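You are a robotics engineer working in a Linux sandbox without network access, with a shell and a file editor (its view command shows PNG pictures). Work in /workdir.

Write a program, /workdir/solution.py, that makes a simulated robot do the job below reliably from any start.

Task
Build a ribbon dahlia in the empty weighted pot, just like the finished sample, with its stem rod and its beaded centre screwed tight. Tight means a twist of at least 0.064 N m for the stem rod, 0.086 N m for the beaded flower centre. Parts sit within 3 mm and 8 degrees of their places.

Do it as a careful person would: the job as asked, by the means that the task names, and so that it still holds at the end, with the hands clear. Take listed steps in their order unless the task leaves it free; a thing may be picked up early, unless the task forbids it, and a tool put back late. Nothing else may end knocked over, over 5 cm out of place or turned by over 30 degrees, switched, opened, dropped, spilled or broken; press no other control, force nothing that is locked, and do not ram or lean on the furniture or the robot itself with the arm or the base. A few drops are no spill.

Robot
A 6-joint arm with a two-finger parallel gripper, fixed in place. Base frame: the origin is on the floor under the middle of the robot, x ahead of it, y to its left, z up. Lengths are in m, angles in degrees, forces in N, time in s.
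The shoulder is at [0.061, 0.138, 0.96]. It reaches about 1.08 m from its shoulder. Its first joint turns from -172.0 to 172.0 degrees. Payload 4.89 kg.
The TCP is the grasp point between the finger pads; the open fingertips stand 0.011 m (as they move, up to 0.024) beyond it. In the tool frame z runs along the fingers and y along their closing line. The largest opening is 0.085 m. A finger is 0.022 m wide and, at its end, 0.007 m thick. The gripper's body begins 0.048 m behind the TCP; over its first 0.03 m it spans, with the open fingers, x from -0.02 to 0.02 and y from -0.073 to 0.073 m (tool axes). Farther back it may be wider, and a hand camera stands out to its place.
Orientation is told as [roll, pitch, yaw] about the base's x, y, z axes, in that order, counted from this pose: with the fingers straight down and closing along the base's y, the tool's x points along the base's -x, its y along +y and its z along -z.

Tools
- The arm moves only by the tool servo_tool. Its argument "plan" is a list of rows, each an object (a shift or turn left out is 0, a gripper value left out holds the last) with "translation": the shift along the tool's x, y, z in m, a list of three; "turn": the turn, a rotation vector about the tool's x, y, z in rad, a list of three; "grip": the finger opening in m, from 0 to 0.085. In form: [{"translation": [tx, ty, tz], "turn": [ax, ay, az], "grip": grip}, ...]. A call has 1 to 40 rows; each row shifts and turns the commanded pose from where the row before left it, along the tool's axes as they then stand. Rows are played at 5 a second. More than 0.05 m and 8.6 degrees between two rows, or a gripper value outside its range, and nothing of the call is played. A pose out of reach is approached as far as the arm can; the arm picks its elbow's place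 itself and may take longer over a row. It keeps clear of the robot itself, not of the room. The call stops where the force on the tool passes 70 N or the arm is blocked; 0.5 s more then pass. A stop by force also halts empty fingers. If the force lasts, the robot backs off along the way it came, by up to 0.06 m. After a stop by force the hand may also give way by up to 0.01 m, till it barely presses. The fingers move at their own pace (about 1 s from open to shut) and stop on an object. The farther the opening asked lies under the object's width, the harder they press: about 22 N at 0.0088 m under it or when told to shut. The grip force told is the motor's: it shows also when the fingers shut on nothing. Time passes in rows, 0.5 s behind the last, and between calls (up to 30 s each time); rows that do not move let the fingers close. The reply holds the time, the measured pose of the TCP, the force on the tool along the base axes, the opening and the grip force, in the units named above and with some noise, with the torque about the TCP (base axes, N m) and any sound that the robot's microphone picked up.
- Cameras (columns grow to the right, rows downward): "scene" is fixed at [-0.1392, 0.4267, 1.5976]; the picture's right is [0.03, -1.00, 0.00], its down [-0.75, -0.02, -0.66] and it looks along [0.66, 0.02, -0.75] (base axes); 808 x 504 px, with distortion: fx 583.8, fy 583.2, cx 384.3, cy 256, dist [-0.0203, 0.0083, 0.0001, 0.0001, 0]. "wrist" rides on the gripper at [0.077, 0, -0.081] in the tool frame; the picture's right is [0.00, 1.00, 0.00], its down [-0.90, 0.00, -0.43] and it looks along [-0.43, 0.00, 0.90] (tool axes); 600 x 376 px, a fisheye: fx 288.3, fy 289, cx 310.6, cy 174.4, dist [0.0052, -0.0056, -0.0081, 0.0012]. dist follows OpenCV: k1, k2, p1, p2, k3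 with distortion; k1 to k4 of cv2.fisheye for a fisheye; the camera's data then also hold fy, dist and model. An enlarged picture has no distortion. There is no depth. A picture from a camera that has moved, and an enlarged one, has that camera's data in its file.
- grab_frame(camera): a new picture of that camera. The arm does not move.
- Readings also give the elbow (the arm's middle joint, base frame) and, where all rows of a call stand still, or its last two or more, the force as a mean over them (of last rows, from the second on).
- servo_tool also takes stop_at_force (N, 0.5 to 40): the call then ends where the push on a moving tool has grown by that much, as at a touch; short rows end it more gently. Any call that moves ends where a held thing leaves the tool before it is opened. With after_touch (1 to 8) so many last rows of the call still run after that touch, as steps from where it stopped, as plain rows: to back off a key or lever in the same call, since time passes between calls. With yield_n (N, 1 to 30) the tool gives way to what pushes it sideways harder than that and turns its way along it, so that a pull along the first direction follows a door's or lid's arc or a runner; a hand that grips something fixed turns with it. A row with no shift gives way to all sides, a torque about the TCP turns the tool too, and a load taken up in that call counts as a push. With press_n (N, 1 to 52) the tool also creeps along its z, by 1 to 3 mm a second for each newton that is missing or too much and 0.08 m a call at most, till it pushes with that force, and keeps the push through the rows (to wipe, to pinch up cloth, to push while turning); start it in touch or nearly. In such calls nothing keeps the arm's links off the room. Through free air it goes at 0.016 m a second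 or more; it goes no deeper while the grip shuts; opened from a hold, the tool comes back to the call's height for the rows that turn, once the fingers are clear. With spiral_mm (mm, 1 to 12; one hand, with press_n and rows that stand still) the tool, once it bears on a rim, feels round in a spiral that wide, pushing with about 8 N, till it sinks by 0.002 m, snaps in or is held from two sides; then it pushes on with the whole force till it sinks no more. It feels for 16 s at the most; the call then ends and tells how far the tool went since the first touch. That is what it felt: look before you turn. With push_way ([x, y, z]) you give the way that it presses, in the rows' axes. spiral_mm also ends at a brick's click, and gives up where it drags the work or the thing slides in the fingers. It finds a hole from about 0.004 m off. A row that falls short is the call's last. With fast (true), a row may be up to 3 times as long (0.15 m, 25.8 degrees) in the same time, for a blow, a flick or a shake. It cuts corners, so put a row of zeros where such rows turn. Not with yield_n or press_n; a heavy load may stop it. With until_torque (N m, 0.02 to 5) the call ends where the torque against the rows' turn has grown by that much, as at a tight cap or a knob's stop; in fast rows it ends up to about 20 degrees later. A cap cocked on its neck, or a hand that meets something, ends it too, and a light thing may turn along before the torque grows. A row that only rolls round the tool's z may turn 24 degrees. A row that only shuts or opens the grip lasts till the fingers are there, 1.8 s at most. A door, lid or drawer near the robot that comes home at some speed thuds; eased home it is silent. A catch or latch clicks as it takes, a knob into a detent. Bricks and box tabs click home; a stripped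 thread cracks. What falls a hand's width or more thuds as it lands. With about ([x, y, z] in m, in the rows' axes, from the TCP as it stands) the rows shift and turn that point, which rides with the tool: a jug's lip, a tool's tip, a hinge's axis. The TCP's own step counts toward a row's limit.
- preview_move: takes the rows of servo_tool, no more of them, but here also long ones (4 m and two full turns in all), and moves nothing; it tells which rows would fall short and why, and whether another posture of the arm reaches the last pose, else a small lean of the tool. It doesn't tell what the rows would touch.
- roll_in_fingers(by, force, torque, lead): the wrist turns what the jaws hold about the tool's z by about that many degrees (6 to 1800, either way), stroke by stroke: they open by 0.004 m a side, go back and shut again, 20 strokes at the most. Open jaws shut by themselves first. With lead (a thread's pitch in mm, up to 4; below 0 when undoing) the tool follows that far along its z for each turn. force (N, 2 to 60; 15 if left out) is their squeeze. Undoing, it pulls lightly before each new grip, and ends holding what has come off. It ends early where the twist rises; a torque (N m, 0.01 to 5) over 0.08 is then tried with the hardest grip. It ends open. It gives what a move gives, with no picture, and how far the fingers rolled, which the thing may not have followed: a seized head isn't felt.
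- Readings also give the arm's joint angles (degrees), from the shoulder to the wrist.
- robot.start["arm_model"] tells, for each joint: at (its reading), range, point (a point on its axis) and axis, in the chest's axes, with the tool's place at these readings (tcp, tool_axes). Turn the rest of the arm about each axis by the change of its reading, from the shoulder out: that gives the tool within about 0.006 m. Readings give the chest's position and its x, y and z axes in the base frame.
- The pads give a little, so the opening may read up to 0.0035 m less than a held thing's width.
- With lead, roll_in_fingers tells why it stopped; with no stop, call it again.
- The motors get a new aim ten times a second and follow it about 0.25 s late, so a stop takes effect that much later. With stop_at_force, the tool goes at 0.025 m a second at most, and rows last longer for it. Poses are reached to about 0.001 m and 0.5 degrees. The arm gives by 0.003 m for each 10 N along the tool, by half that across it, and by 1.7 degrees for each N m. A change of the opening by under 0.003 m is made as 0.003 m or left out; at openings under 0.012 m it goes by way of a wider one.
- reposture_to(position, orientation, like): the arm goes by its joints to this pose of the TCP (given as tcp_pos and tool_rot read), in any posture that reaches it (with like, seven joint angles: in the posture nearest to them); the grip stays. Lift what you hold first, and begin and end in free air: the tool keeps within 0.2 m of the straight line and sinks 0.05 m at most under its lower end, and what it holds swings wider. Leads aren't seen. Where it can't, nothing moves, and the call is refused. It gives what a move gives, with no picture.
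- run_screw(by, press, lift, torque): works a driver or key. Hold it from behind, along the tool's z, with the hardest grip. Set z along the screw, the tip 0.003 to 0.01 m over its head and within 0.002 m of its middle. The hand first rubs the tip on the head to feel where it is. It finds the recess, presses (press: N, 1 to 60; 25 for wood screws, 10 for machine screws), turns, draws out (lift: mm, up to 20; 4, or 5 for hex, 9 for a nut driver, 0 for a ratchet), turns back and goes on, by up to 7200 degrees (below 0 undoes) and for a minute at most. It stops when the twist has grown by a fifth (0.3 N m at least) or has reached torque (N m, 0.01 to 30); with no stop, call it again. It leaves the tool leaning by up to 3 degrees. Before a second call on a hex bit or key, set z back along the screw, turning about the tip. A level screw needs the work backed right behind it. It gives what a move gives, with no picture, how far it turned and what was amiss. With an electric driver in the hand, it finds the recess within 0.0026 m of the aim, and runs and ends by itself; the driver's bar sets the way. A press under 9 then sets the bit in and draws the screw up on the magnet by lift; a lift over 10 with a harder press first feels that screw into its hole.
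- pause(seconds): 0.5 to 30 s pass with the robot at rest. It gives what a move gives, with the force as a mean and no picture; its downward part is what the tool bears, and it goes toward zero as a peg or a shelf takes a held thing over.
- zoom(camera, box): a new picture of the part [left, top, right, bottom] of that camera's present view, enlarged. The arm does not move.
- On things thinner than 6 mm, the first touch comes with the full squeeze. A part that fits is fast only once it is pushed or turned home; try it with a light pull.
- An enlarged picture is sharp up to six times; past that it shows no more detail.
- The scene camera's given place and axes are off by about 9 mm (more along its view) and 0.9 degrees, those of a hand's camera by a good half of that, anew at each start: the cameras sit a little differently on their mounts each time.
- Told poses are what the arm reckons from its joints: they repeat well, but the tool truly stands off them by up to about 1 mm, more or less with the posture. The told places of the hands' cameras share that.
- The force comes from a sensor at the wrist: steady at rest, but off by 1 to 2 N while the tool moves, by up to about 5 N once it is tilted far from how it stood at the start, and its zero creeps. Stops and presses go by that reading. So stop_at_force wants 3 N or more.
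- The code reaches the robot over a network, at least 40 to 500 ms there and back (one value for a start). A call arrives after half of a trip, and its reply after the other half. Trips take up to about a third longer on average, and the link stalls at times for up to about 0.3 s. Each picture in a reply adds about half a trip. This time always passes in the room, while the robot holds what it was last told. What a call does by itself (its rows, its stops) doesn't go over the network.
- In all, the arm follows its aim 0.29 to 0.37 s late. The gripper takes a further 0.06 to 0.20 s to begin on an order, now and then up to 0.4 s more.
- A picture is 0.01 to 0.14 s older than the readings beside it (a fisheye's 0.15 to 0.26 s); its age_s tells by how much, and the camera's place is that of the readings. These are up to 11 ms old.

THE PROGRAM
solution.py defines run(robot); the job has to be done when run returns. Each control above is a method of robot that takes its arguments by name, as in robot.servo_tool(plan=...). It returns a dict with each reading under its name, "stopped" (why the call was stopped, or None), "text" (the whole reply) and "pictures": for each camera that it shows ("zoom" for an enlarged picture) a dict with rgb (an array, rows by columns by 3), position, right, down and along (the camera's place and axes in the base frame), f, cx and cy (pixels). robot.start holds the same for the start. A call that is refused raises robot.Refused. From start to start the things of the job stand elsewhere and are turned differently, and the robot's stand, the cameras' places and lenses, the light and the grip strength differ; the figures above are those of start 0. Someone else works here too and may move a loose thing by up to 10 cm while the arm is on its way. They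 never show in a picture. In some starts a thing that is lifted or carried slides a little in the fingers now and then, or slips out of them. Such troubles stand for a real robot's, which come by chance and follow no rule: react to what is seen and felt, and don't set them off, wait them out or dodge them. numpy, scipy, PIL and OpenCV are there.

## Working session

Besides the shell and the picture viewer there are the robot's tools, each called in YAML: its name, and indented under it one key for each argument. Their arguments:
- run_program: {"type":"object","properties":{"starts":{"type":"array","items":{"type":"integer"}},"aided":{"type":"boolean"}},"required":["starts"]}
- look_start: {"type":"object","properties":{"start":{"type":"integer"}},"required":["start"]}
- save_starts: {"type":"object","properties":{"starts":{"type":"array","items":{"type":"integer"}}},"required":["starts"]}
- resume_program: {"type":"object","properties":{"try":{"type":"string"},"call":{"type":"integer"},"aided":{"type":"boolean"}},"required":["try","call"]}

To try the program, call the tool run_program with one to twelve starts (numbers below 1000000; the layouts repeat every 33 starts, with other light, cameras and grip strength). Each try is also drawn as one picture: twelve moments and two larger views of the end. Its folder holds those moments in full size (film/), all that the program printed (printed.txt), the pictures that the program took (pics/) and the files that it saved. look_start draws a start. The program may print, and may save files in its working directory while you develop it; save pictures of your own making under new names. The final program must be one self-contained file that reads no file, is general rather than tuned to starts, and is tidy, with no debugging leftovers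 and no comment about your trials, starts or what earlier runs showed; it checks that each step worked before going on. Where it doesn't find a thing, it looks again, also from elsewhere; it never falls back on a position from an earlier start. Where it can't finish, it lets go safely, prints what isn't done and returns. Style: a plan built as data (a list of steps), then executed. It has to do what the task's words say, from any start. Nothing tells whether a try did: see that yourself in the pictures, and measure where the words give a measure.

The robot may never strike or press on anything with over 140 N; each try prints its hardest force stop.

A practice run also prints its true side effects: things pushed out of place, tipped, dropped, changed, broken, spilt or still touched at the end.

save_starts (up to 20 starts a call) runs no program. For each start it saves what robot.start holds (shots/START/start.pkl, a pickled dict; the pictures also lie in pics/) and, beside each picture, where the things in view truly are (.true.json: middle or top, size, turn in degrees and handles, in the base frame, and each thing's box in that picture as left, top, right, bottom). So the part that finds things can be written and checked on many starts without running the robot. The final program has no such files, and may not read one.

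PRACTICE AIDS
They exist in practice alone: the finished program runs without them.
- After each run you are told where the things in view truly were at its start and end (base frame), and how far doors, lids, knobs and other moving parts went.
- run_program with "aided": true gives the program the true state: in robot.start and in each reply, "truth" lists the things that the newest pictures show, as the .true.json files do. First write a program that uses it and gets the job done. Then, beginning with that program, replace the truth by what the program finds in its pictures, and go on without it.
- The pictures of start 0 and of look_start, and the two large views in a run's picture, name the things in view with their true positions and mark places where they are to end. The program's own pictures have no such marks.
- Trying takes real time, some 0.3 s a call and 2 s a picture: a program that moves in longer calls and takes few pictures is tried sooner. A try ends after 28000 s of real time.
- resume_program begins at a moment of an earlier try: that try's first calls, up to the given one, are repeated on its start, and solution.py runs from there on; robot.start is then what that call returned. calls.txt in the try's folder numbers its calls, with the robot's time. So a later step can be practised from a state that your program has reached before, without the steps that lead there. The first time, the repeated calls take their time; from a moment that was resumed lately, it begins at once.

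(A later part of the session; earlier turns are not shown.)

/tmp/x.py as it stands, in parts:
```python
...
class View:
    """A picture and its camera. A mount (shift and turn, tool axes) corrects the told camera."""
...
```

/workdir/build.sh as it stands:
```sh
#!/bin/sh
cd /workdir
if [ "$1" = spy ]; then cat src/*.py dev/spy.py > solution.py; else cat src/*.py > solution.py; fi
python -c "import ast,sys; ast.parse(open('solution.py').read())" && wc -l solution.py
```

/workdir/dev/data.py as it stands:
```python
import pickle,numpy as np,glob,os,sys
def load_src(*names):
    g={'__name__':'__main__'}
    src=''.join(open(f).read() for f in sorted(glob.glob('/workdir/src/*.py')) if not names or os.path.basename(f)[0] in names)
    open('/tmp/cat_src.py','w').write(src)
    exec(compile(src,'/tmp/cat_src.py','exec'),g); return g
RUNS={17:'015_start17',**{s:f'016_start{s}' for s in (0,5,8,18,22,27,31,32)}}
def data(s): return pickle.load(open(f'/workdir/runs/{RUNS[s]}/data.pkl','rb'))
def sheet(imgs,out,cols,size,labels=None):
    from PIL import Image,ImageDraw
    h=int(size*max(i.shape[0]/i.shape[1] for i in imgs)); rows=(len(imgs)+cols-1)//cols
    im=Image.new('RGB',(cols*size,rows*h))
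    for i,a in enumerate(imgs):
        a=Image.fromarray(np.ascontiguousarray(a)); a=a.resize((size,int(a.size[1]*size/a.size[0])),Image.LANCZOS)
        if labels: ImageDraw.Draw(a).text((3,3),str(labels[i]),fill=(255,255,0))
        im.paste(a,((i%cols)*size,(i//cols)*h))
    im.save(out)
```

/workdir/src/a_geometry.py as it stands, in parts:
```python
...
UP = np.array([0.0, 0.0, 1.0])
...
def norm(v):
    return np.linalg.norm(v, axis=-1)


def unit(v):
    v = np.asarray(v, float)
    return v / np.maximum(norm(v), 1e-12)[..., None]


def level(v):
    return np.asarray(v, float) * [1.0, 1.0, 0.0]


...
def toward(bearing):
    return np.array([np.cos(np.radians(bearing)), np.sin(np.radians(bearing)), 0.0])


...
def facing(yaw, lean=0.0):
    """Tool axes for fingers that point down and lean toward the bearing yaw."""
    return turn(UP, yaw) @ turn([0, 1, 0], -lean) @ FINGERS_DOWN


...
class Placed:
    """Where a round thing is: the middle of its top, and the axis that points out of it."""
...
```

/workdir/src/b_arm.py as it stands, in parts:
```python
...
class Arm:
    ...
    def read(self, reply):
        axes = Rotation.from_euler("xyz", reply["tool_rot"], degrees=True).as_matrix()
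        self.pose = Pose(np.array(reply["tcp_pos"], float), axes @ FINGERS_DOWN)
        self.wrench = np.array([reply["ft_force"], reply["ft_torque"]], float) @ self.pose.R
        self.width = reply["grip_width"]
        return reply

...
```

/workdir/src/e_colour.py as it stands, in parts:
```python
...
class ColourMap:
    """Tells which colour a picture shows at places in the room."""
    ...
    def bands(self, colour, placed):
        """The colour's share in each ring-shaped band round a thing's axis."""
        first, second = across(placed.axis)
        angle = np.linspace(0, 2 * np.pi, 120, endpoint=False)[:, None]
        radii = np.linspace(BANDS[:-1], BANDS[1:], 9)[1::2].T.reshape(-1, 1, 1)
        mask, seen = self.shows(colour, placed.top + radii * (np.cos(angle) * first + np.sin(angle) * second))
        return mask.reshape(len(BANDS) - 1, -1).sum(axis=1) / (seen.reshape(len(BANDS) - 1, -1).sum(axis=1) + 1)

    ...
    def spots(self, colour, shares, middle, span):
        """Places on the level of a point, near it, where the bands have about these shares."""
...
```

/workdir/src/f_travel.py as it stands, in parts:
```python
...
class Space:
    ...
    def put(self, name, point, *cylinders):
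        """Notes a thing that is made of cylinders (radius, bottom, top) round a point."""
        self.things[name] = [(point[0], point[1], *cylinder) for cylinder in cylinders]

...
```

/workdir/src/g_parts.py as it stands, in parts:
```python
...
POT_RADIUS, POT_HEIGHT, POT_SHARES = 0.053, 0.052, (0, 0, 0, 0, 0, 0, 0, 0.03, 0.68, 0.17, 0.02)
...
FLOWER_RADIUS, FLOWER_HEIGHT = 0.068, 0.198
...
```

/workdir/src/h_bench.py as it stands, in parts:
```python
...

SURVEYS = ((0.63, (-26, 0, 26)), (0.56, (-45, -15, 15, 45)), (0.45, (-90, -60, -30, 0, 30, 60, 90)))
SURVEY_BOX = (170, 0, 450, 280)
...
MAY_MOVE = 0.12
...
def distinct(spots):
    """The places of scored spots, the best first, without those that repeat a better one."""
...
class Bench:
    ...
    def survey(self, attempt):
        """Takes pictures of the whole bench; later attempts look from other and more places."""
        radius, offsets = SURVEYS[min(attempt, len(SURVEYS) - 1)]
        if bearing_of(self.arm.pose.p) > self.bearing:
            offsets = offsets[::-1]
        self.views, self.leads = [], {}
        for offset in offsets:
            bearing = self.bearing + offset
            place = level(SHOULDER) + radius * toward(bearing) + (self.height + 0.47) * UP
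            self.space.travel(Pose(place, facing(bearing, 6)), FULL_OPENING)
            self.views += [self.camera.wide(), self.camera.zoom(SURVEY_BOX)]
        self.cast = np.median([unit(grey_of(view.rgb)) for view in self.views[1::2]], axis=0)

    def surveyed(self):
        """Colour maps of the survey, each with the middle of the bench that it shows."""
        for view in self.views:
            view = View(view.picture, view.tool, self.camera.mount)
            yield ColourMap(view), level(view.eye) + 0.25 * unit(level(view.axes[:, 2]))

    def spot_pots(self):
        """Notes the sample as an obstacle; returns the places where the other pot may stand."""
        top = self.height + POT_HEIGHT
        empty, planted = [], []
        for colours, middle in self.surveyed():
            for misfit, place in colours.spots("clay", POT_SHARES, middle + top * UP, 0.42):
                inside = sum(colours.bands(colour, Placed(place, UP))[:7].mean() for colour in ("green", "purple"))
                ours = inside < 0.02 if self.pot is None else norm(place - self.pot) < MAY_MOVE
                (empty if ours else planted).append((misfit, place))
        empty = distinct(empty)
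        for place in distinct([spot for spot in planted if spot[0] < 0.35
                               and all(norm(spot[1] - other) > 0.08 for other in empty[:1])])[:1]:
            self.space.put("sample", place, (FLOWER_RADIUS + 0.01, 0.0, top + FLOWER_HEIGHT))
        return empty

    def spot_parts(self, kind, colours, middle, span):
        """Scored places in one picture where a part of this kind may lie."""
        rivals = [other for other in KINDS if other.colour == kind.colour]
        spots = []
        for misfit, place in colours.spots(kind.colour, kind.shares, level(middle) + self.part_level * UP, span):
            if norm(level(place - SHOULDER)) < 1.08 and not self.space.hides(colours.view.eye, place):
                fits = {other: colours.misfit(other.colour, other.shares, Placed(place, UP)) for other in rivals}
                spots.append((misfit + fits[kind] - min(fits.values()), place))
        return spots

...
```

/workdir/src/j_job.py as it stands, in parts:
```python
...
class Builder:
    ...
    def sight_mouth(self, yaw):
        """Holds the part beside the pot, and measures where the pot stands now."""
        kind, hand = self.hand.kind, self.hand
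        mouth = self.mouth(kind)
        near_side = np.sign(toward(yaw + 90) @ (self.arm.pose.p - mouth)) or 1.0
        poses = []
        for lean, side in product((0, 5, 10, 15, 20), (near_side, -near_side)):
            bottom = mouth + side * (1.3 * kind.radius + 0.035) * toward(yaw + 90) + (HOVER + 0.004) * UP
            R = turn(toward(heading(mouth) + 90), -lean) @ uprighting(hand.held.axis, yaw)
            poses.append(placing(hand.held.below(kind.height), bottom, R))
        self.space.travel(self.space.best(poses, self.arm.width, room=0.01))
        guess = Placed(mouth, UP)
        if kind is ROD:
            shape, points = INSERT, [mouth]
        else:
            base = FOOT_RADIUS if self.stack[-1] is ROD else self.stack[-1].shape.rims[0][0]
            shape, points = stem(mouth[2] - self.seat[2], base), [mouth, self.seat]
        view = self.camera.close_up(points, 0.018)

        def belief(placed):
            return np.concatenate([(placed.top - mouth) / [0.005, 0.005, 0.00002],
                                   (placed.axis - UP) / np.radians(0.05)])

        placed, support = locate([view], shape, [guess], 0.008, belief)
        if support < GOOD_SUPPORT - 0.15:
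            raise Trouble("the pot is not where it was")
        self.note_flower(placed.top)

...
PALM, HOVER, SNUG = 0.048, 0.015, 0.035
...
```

run_program:
  starts: [2,17]
  aided: true

```text
start 2: the program ran to its end; ended at 98 s after 42 calls; force stops 0; side effects: dh stem is still touched; picture: runs/017_start2/film.png
truly, at the start (base frame, m): weighted pot middle [0.592, 0.507, 0.786], turned -44.0 degrees; stem sleeve middle [0.594, 0.359, 0.789], turned -46.0 degrees; leaf collar middle [0.683, 0.25, 0.785], turned -46.0 degrees; stem sleeve middle [0.628, 0.322, 0.789], turned -46.0 degrees; leaf collar middle [0.759, 0.24, 0.785], turned -46.0 degrees; calyx middle [0.407, 0.481, 0.785], turned 133.0 degrees; largest petal ring middle [0.274, 0.765, 0.785], turned 25.0 degrees; large petal ring middle [0.499, 0.605, 0.787], turned -48.0 degrees; medium petal ring middle [0.681, 0.405, 0.789], turned -46.0 degrees; small petal ring middle [0.77, 0.327, 0.79], turned -46.0 degrees; smallest petal ring middle [0.429, 0.688, 0.789], turned 144.0 degrees; stem rod middle [0.85, 0.258, 0.862], turned -46.0 degrees; beaded flower centre middle [0.76, 0.171, 0.792], turned -46.0 degrees; stem parts board middle [0.72, 0.306, 0.769], turned -46.0 degrees
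truly, at the end (base frame, m): weighted pot middle [0.592, 0.507, 0.786], turned -44.0 degrees; stem sleeve middle [0.594, 0.359, 0.789], turned -46.0 degrees; leaf collar middle [0.683, 0.25, 0.785], turned -46.0 degrees; stem sleeve middle [0.628, 0.322, 0.789], turned -46.0 degrees; leaf collar middle [0.759, 0.24, 0.785], turned -46.0 degrees; calyx middle [0.407, 0.481, 0.785], turned 133.0 degrees; largest petal ring middle [0.274, 0.765, 0.785], turned 25.0 degrees; large petal ring middle [0.499, 0.605, 0.787], turned -48.0 degrees; medium petal ring middle [0.681, 0.405, 0.789], turned -46.0 degrees; small petal ring middle [0.77, 0.327, 0.79], turned -46.0 degrees; smallest petal ring middle [0.429, 0.688, 0.789], turned 144.0 degrees; stem rod middle [0.849, 0.258, 0.92], turned -46.0 degrees; beaded flower centre middle [0.76, 0.171, 0.792], turned -46.0 degrees; sponge middle [0.902, 0.364, 0.776]; stem parts board middle [0.72, 0.306, 0.769], turned -46.0 degrees; ribbon offcut middle [0.866, 0.444, 0.761], its own corners [[0.848, 0.44, 0.762], [0.865, 0.43, 0.762], [0.879, 0.451, 0.761], [0.872, 0.455, 0.761]], 100% lying open
t98 stand the stem rod in the pot: the arm cannot get there
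t98 stand the stem rod in the pot: the arm cannot get there
t98 stand the stem rod in the pot: the arm cannot get there
t98 stand the stem rod in the pot: the arm cannot get there
t98 stand the stem rod in the pot: the arm cannot get there
t98 Not done: stand the stem rod in the pot; screw the stem rod down; tighten the stem rod; slide the stem sleeve on the rod; slide the leaf collar on the rod; slid

start 17: the program ran to its end; ended at 81 s after 42 calls; force stops 0; side effects: dh stem is still touched; picture: runs/017_start17/film.png
truly, at the start (base frame, m): weighted pot middle [0.65, 0.577, 0.786], turned -56.0 degrees; stem sleeve middle [0.667, 0.425, 0.789], turned -44.0 degrees; leaf collar middle [0.759, 0.319, 0.785], turned -44.0 degrees; stem sleeve middle [0.702, 0.39, 0.789], turned -44.0 degrees; leaf collar middle [0.835, 0.312, 0.785], turned -44.0 degrees; calyx middle [0.34, 0.647, 0.769], turned 18.0 degrees; largest petal ring middle [0.334, 0.896, 0.781], turned 132.0 degrees; large petal ring middle [0.434, 0.781, 0.787], turned 131.0 degrees; medium petal ring middle [0.752, 0.475, 0.789], turned -44.0 degrees; small petal ring middle [0.844, 0.399, 0.79], turned -44.0 degrees; smallest petal ring middle [0.281, 0.727, 0.777], turned 174.0 degrees; stem rod middle [0.926, 0.333, 0.862], turned -44.0 degrees; beaded flower centre middle [0.838, 0.243, 0.792], turned -44.0 degrees
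truly, at the end (base frame, m): weighted pot middle [0.65, 0.577, 0.786], turned -56.0 degrees; stem sleeve middle [0.667, 0.425, 0.789], turned -44.0 degrees; leaf collar middle [0.759, 0.319, 0.785], turned -44.0 degrees; stem sleeve middle [0.702, 0.39, 0.789], turned -44.0 degrees; leaf collar middle [0.835, 0.312, 0.785], turned -44.0 degrees; calyx middle [0.34, 0.647, 0.769], turned 18.0 degrees; largest petal ring middle [0.334, 0.896, 0.781], turned 132.0 degrees; large petal ring middle [0.434, 0.781, 0.787], turned 131.0 degrees; medium petal ring middle [0.752, 0.475, 0.789], turned -44.0 degrees; small petal ring middle [0.844, 0.399, 0.79], turned -44.0 degrees; smallest petal ring middle [0.281, 0.727, 0.777], turned 174.0 degrees; stem rod middle [0.926, 0.332, 0.92], turned -44.0 degrees; beaded flower centre middle [0.838, 0.243, 0.792], turned -44.0 degrees; sponge middle [0.972, 0.435, 0.776]; stem parts board middle [0.794, 0.377, 0.769], turned -44.0 degrees; ribbon offcut middle [0.936, 0.514, 0.761], its own corners [[0.918, 0.51, 0.762], [0.936, 0.5, 0.762], [0.949, 0.521, 0.761], [0.942, 0.525, 0.761]], 100% lying open
t80 stand the stem rod in the pot: the arm cannot get there
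t80 stand the stem rod in the pot: the arm cannot get there
t80 stand the stem rod in the pot: the arm cannot get there
t80 stand the stem rod in the pot: the arm cannot get there
t80 stand the stem rod in the pot: the arm cannot get there
t80 Not done: stand the stem rod in the pot; screw the stem rod down; tighten the stem rod; slide the stem sleeve on the rod; slide the leaf collar on the rod; slid
```

```bash
cd /workdir && cat runs/017_start2/log.txt | cut -c1-220 | head -20; cat runs/017_start17/log.txt | cut -c1-220 | head -12
```

```text
== find the empty pot (call 1, t 0)
   mount [6.3, 2.1, -5.6] [-0.1, 0.49, -0.03] pot [592.7, 507.5, 812.2] bearing 44.25 {'sample': [0.804, 0.592], 'rod': [0.858, 0.255], 'flower': [0.593, 0.508]}
== stand the stem rod in the pot (call 30, t 56)
     9 inspect     t84 su 0.77 top [850.7, 258.7, 953.5] tilt 0.1 off [1.0, -1.1, -8.6] | stem rod d[-0.7, -0.7] z[0.77, 0.954] tilt 0
   grasp stem rod turned 0 lean 0
    11 take        t90 su 0.82 top [851.4, 258.6, 953.7] tilt 0.2 off [0.7, -0.1, 0.1] | stem rod d[-1.4, -0.6] z[0.77, 0.954] tilt 0
   lifted width 0.006 held [-0.4, 0.0, -9.4] [0.0, 0.0, -1.0]
stand the stem rod in the pot: the arm cannot get there
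== stand the stem rod in the pot (call 42, t 98)
stand the stem rod in the pot: the arm cannot get there
== stand the stem rod in the pot (call 42, t 98)
stand the stem rod in the pot: the arm cannot get there
== stand the stem rod in the pot (call 42, t 98)
stand the stem rod in the pot: the arm cannot get there
== stand the stem rod in the pot (call 42, t 98)
stand the stem rod in the pot: the arm cannot get there
Not done: stand the stem rod in the pot; screw the stem rod down; tighten the stem rod; slide the stem sleeve on the rod; slide the leaf collar on the rod; slide the stem sleeve on the rod; slide the leaf collar on the r
== find the empty pot (call 1, t 0)
   mount [-10.0, -1.4, -0.1] [0.34, -0.38, 0.31] pot [649.2, 576.4, 812.4] bearing 49.75 {'rod': [0.902, 0.33], 'flower': [0.649, 0.576]}
== stand the stem rod in the pot (call 30, t 43)
     9 inspect     t69 su 0.76 top [925.3, 331.4, 954.3] tilt 0.1 off [2.4, -2.5, -8.1] | stem rod d[0.7, 1.6] z[0.77, 0.954] tilt 0
   grasp stem rod turned 0 lean 15
    11 take        t74 su 0.82 top [925.5, 331.4, 954.4] tilt 0.2 off [0.2, 0.0, 0.1] | stem rod d[0.5, 1.6] z[0.77, 0.954] tilt 0
   lifted width 0.0061 held [-4.1, 0.0, -6.3] [-0.26, 0.0, -0.97]
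stand the stem rod in the pot: the arm cannot get there
== stand the stem rod in the pot (call 42, t 80)
stand the stem rod in the pot: the arm cannot get there
== stand the stem rod in the pot (call 42, t 80)
stand the stem rod in the pot: the arm cannot get there
```

```bash
cd /workdir && ls runs/017_start17/pics | head -30; cat runs/017_start17/pics/003_wrist.json 2>/dev/null | head -c 700; echo; cat runs/017_start17/pics/*zoom.json | head -c 600; echo; head -8 runs/017_start17/calls.txt | cut -c1-200
```

```text
000_scene.json
000_scene.png
000_wrist.json
000_wrist.png
001_wrist.json
001_wrist.png
003_wrist.json
003_wrist.png
004_zoom.json
004_zoom.png
007_wrist.json
007_wrist.png
008_zoom.json
008_zoom.png
010_wrist.json
010_wrist.png
011_zoom.json
011_zoom.png
014_wrist.json
014_wrist.png
016_zoom.json
016_zoom.png
018_zoom.json
018_zoom.png
021_zoom.json
021_zoom.png
023_zoom.json
023_zoom.png
026_zoom.json
026_zoom.png
{"position": [0.5555, 0.2181, 1.3019], "right": [-0.402, 0.9157, -0.0008], "down": [0.7819, 0.3437, 0.5201], "along": [0.4765, 0.2084, -0.8541], "f": 288.3, "cx": 310.6, "cy": 174.4, "fy": 289.0, "dist": [0.0052, -0.0056, -0.0081, 0.0012], "model": "fisheye", "age_s": 0.21}
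{"position": [0.5555, 0.2182, 1.3019], "right": [-0.402, 0.9157, -0.0009], "down": [0.7819, 0.3437, 0.5201], "along": [0.4766, 0.2083, -0.8541], "f": 488.8, "cx": 301.3, "cy": 384.3, "age_s": 0.233}{"position": [0.4096, 0.4134, 1.3015], "right": [-0.7628, 0.6466, 0.0012], "down": [0.5509, 0.6489, 0.5249], "along": [0.3387, 0.401, -0.8512], "f": 488.8, "cx": 301.3, "cy": 384.3, "age_s": 0.236}{"position": [0.1928, 0.5251, 1.3016], "right": [-0.9692, 0.246, 0.0006], "down": [0.2098, 0.825, 0.5247], "along": [0.1286, 0.5087, -0.8513], "f": 488.8, "cx": 301.3, "cy": 384.3, "age_s": 0.225}{"positio
1 0.1 s grab_frame
2 3.1 s servo_tool
3 3.2 s grab_frame
4 3.3 s zoom
5 6.1 s servo_tool
6 6.2 s grab_frame
7 6.2 s zoom
8 9.1 s servo_tool
```

```bash
cd /workdir/dev && cat >> data.py <<'E'
import json,cv2
def pics(run):
    out=[]
    for f in sorted(glob.glob(f'/workdir/runs/{run}/pics/*.png'),key=lambda f:(int(os.path.basename(f).split('_')[0]),f)):
        out.append(f)
    return out
def pic(f):
    d=json.load(open(f[:-4]+'.json')); d['rgb']=np.ascontiguousarray(cv2.imread(f)[:,:,::-1])
    for k in ('position','right','down','along'): d[k]=np.array(d[k])
    return d
E
cat > t_sample.py <<'E'
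from data import *
globals().update(load_src())
for run in sys.argv[1:]:
  fs=pics(run)[3:9]
  for f in fs:
    v=View(pic(f)); cm=ColourMap(v); mid=level(v.eye)+0.25*unit(level(v.axes[:,2]))+0.812*UP
    print(f[-14:],[(round(m,2),np.round(p[:2],3).tolist(),round(float(sum(cm.bands(c,Placed(p,UP))[:7].mean() for c in('green','purple'))),2)) for m,p in sorted(cm.spots('clay',POT_SHARES,mid,0.42),key=lambda x:x[0])][:5])
  sheet([pic(f)['rgb'] for f in fs[1::2]],'../view/a.png',3,600)
E
python t_sample.py 017_start2 017_start17
```

```text
/003_wrist.png [(0.34, [0.604, 0.501], 0.0), (0.38, [0.807, 0.582], 0.07)]
s/004_zoom.png [(0.28, [0.807, 0.583], 0.08)]
/007_wrist.png [(0.28, [0.601, 0.51], 0.0), (0.37, [0.804, 0.589], 0.06)]
s/008_zoom.png [(0.2, [0.804, 0.592], 0.07), (0.21, [0.603, 0.511], 0.0)]
/010_wrist.png [(0.04, [0.595, 0.513], 0.0)]
s/011_zoom.png []
/003_wrist.png [(0.03, [0.633, 0.573], 0.0), (0.38, [0.869, 0.621], 0.02)]
s/004_zoom.png [(0.36, [0.87, 0.623], 0.03), (0.36, [0.635, 0.573], 0.0)]
/007_wrist.png [(0.13, [0.635, 0.57], 0.0), (0.38, [0.871, 0.615], 0.03)]
s/008_zoom.png [(0.1, [0.635, 0.571], 0.0), (0.37, [0.869, 0.616], 0.03)]
/010_wrist.png [(0.45, [0.634, 0.565], 0.0)]
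s/011_zoom.png []
```

View /workdir/view/a.png

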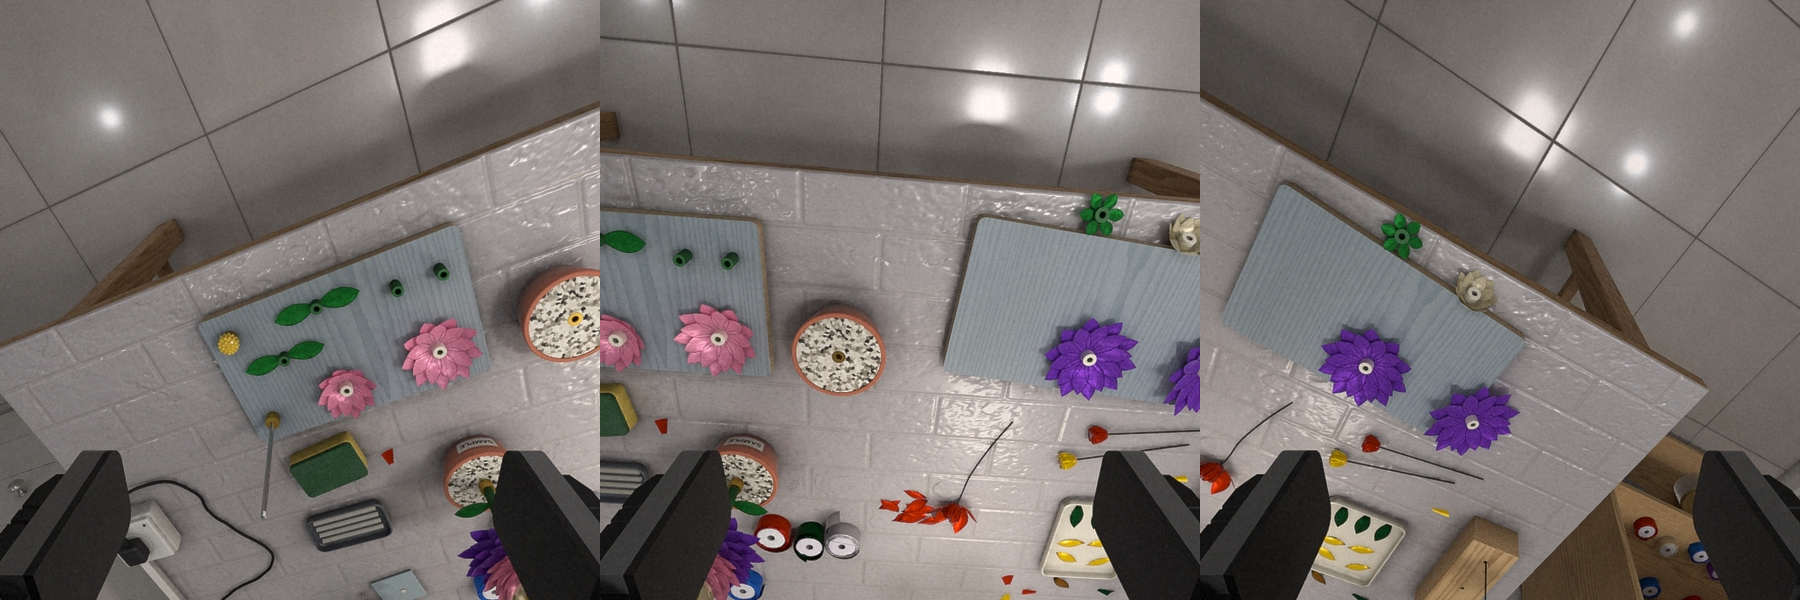

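```bash
cd /workdir && python - <<'E'
def sub(f,a,b):
    s=open(f).read(); assert a in s,(f,a); open(f,'w').write(s.replace(a,b))
f='src/h_bench.py'
sub(f,'((0.63, (-26, 0, 26)), (0.56, (-45, -15, 15, 45)),','((0.63, (-30, -10, 10, 30)), (0.56, (-44, -22, 0, 22, 44)),')
sub(f,'facing(bearing, 6)','facing(bearing, 10)')
s=open(f).read()
a=s.index('        top = self.height + POT_HEIGHT\n'); b=s.index('    def spot_parts')
s=s[:a]+'''        top, surveyed = self.height + POT_HEIGHT, list(self.surveyed())
        ours, others = [], []
        for place in distinct([spot for colours, middle in surveyed
                               for spot in colours.spots("clay", POT_SHARES, middle + top * UP, 0.42)]):
            if self.pot is None:
                green = max(colours.bands("green", Placed(place, UP))[:7].mean() for colours, _ in surveyed)
                (ours if green < 0.02 else others).append(place)
            else:
                (ours if norm(place - self.pot) < MAY_MOVE else others).append(place)
        for place in others[:1]:
            self.space.put("sample", place, (FLOWER_RADIUS + 0.01, 0.0, top + FLOWER_HEIGHT))
        return ours

'''+s[b:]
open(f,'w').write(s)
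sub('src/j_job.py','''toward(yaw + 90) + (HOVER + 0.004) * UP''','''toward(yaw + 90) + 0.025 * UP''')
E
./build.sh spy
```

```text
1628 solution.py
```

run_program:
  starts: [2,17]
  aided: true

```text
start 2: the program ran to its end; ended at 662 s after 355 calls; force stops 0; side effects: none; picture: runs/018_start2/film.png
truly, at the start (base frame, m): weighted pot middle [0.592, 0.507, 0.786], turned -44.0 degrees; stem sleeve middle [0.594, 0.359, 0.789], turned -46.0 degrees; leaf collar middle [0.683, 0.25, 0.785], turned -46.0 degrees; stem sleeve middle [0.628, 0.322, 0.789], turned -46.0 degrees; leaf collar middle [0.759, 0.24, 0.785], turned -46.0 degrees; calyx middle [0.407, 0.481, 0.785], turned 133.0 degrees; largest petal ring middle [0.274, 0.765, 0.785], turned 25.0 degrees; large petal ring middle [0.499, 0.605, 0.787], turned -48.0 degrees; medium petal ring middle [0.681, 0.405, 0.789], turned -46.0 degrees; small petal ring middle [0.77, 0.327, 0.79], turned -46.0 degrees; smallest petal ring middle [0.429, 0.688, 0.789], turned 144.0 degrees; stem rod middle [0.85, 0.258, 0.862], turned -46.0 degrees; beaded flower centre middle [0.76, 0.171, 0.792], turned -46.0 degrees; stem parts board middle [0.72, 0.306, 0.769], turned -46.0 degrees
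truly, at the end (base frame, m): weighted pot middle [0.596, 0.509, 0.786], turned -47.0 degrees; stem sleeve middle [0.596, 0.51, 0.837], turned -34.0 degrees; leaf collar middle [0.596, 0.509, 0.855], turned -45.0 degrees; stem sleeve middle [0.628, 0.322, 0.789], turned -46.0 degrees; leaf collar middle [0.759, 0.24, 0.785], turned -46.0 degrees; calyx middle [0.407, 0.481, 0.785], turned 133.0 degrees; largest petal ring middle [0.274, 0.765, 0.785], turned 25.0 degrees; large petal ring middle [0.499, 0.605, 0.787], turned -48.0 degrees; medium petal ring middle [0.681, 0.405, 0.789], turned -46.0 degrees; small petal ring middle [0.77, 0.327, 0.79], turned -46.0 degrees; stem rod middle [0.596, 0.509, 0.896], turned 124.0 degrees; beaded flower centre middle [0.76, 0.171, 0.792], turned -46.0 degrees; flower heart middle [0.402, 0.893, 0.766], turned 45.0 degrees; ribbon leaf middle [0.467, 1.012, 0.766], its own corners [[0.46, 0.997, 0.764], [0.484, 1.015, 0.765], [0.474, 1.026, 0.767], [0.451, 1.008, 0.765]], 100% lying open; ribbon offcut middle [0.365, 0.993, 0.761], its own corners [[0.356, 1.008, 0.762], [0.353, 0.994, 0.762], [0.376, 0.982, 0.761], [0.377, 0.988, 0.761]], 100% lying open; ribbon leaf middle [0.492, 0.987, 0.766], its own corners [[0.487, 0.972, 0.765], [0.508, 0.992, 0.765], [0.497, 1.003, 0.765], [0.476, 0.982, 0.765]], 100% lying open
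t662 Traceback (most recent call last):
  File "solution.py", line 1623, in run
    try: _run(_Robot(robot))
         ~~~~^^^^^^^^^^^^^^^
  File "solution.py", line 
tch
    sighting = self.bench.find(kind, self.attempt)
  File "solution.py", line 1043, in find
    placed = self.inspect(kind, place, colours, sides)
  File "solution.py", line 1014, in inspect
    placed, support = locate(views, kind.shape, guesses, 0.02)
                      ~~~~~~^^^^^^^^^^^^^^^^^^^^^^^^^^^^^^^^^^
  File "solution.py", line 1587, in locate
    tr='| %s d%s z%s tilt %s'%(t['name'][:12],_r((np.array(t['centre'])-pl.top)[:2]),t['foot_top_z'],t['tilt'])
                                                                                     ~^^^^^^^^^^^^^^
KeyError: 'foot_top_z'

start 17: the program ran to its end; ended at 1099 s after 736 calls; force stops 0; side effects: none; picture: runs/018_start17/film.png
truly, at the start (base frame, m): weighted pot middle [0.65, 0.577, 0.786], turned -56.0 degrees; stem sleeve middle [0.667, 0.425, 0.789], turned -44.0 degrees; leaf collar middle [0.759, 0.319, 0.785], turned -44.0 degrees; stem sleeve middle [0.702, 0.39, 0.789], turned -44.0 degrees; leaf collar middle [0.835, 0.312, 0.785], turned -44.0 degrees; calyx middle [0.34, 0.647, 0.769], turned 18.0 degrees; largest petal ring middle [0.334, 0.896, 0.781], turned 132.0 degrees; large petal ring middle [0.434, 0.781, 0.787], turned 131.0 degrees; medium petal ring middle [0.752, 0.475, 0.789], turned -44.0 degrees; small petal ring middle [0.844, 0.399, 0.79], turned -44.0 degrees; smallest petal ring middle [0.281, 0.727, 0.777], turned 174.0 degrees; stem rod middle [0.926, 0.333, 0.862], turned -44.0 degrees; beaded flower centre middle [0.838, 0.243, 0.792], turned -44.0 degrees
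truly, at the end (base frame, m): weighted pot middle [0.643, 0.575, 0.786], turned -77.0 degrees; leaf collar middle [0.643, 0.575, 0.855], turned -69.0 degrees; leaf collar middle [0.643, 0.575, 0.891], turned 44.0 degrees; largest petal ring middle [0.643, 0.574, 0.92], turned 42.0 degrees; large petal ring middle [0.643, 0.574, 0.935], turned 97.0 degrees; medium petal ring middle [0.644, 0.573, 0.95], turned -47.0 degrees; small petal ring middle [0.643, 0.575, 0.965], turned -44.0 degrees; smallest petal ring middle [0.643, 0.576, 0.977], turned 90.0 degrees; stem rod middle [0.643, 0.575, 0.896], turned 78.0 degrees; beaded flower centre middle [0.643, 0.575, 0.993], turned 45.0 degrees
t1099 The dahlia is built.
```

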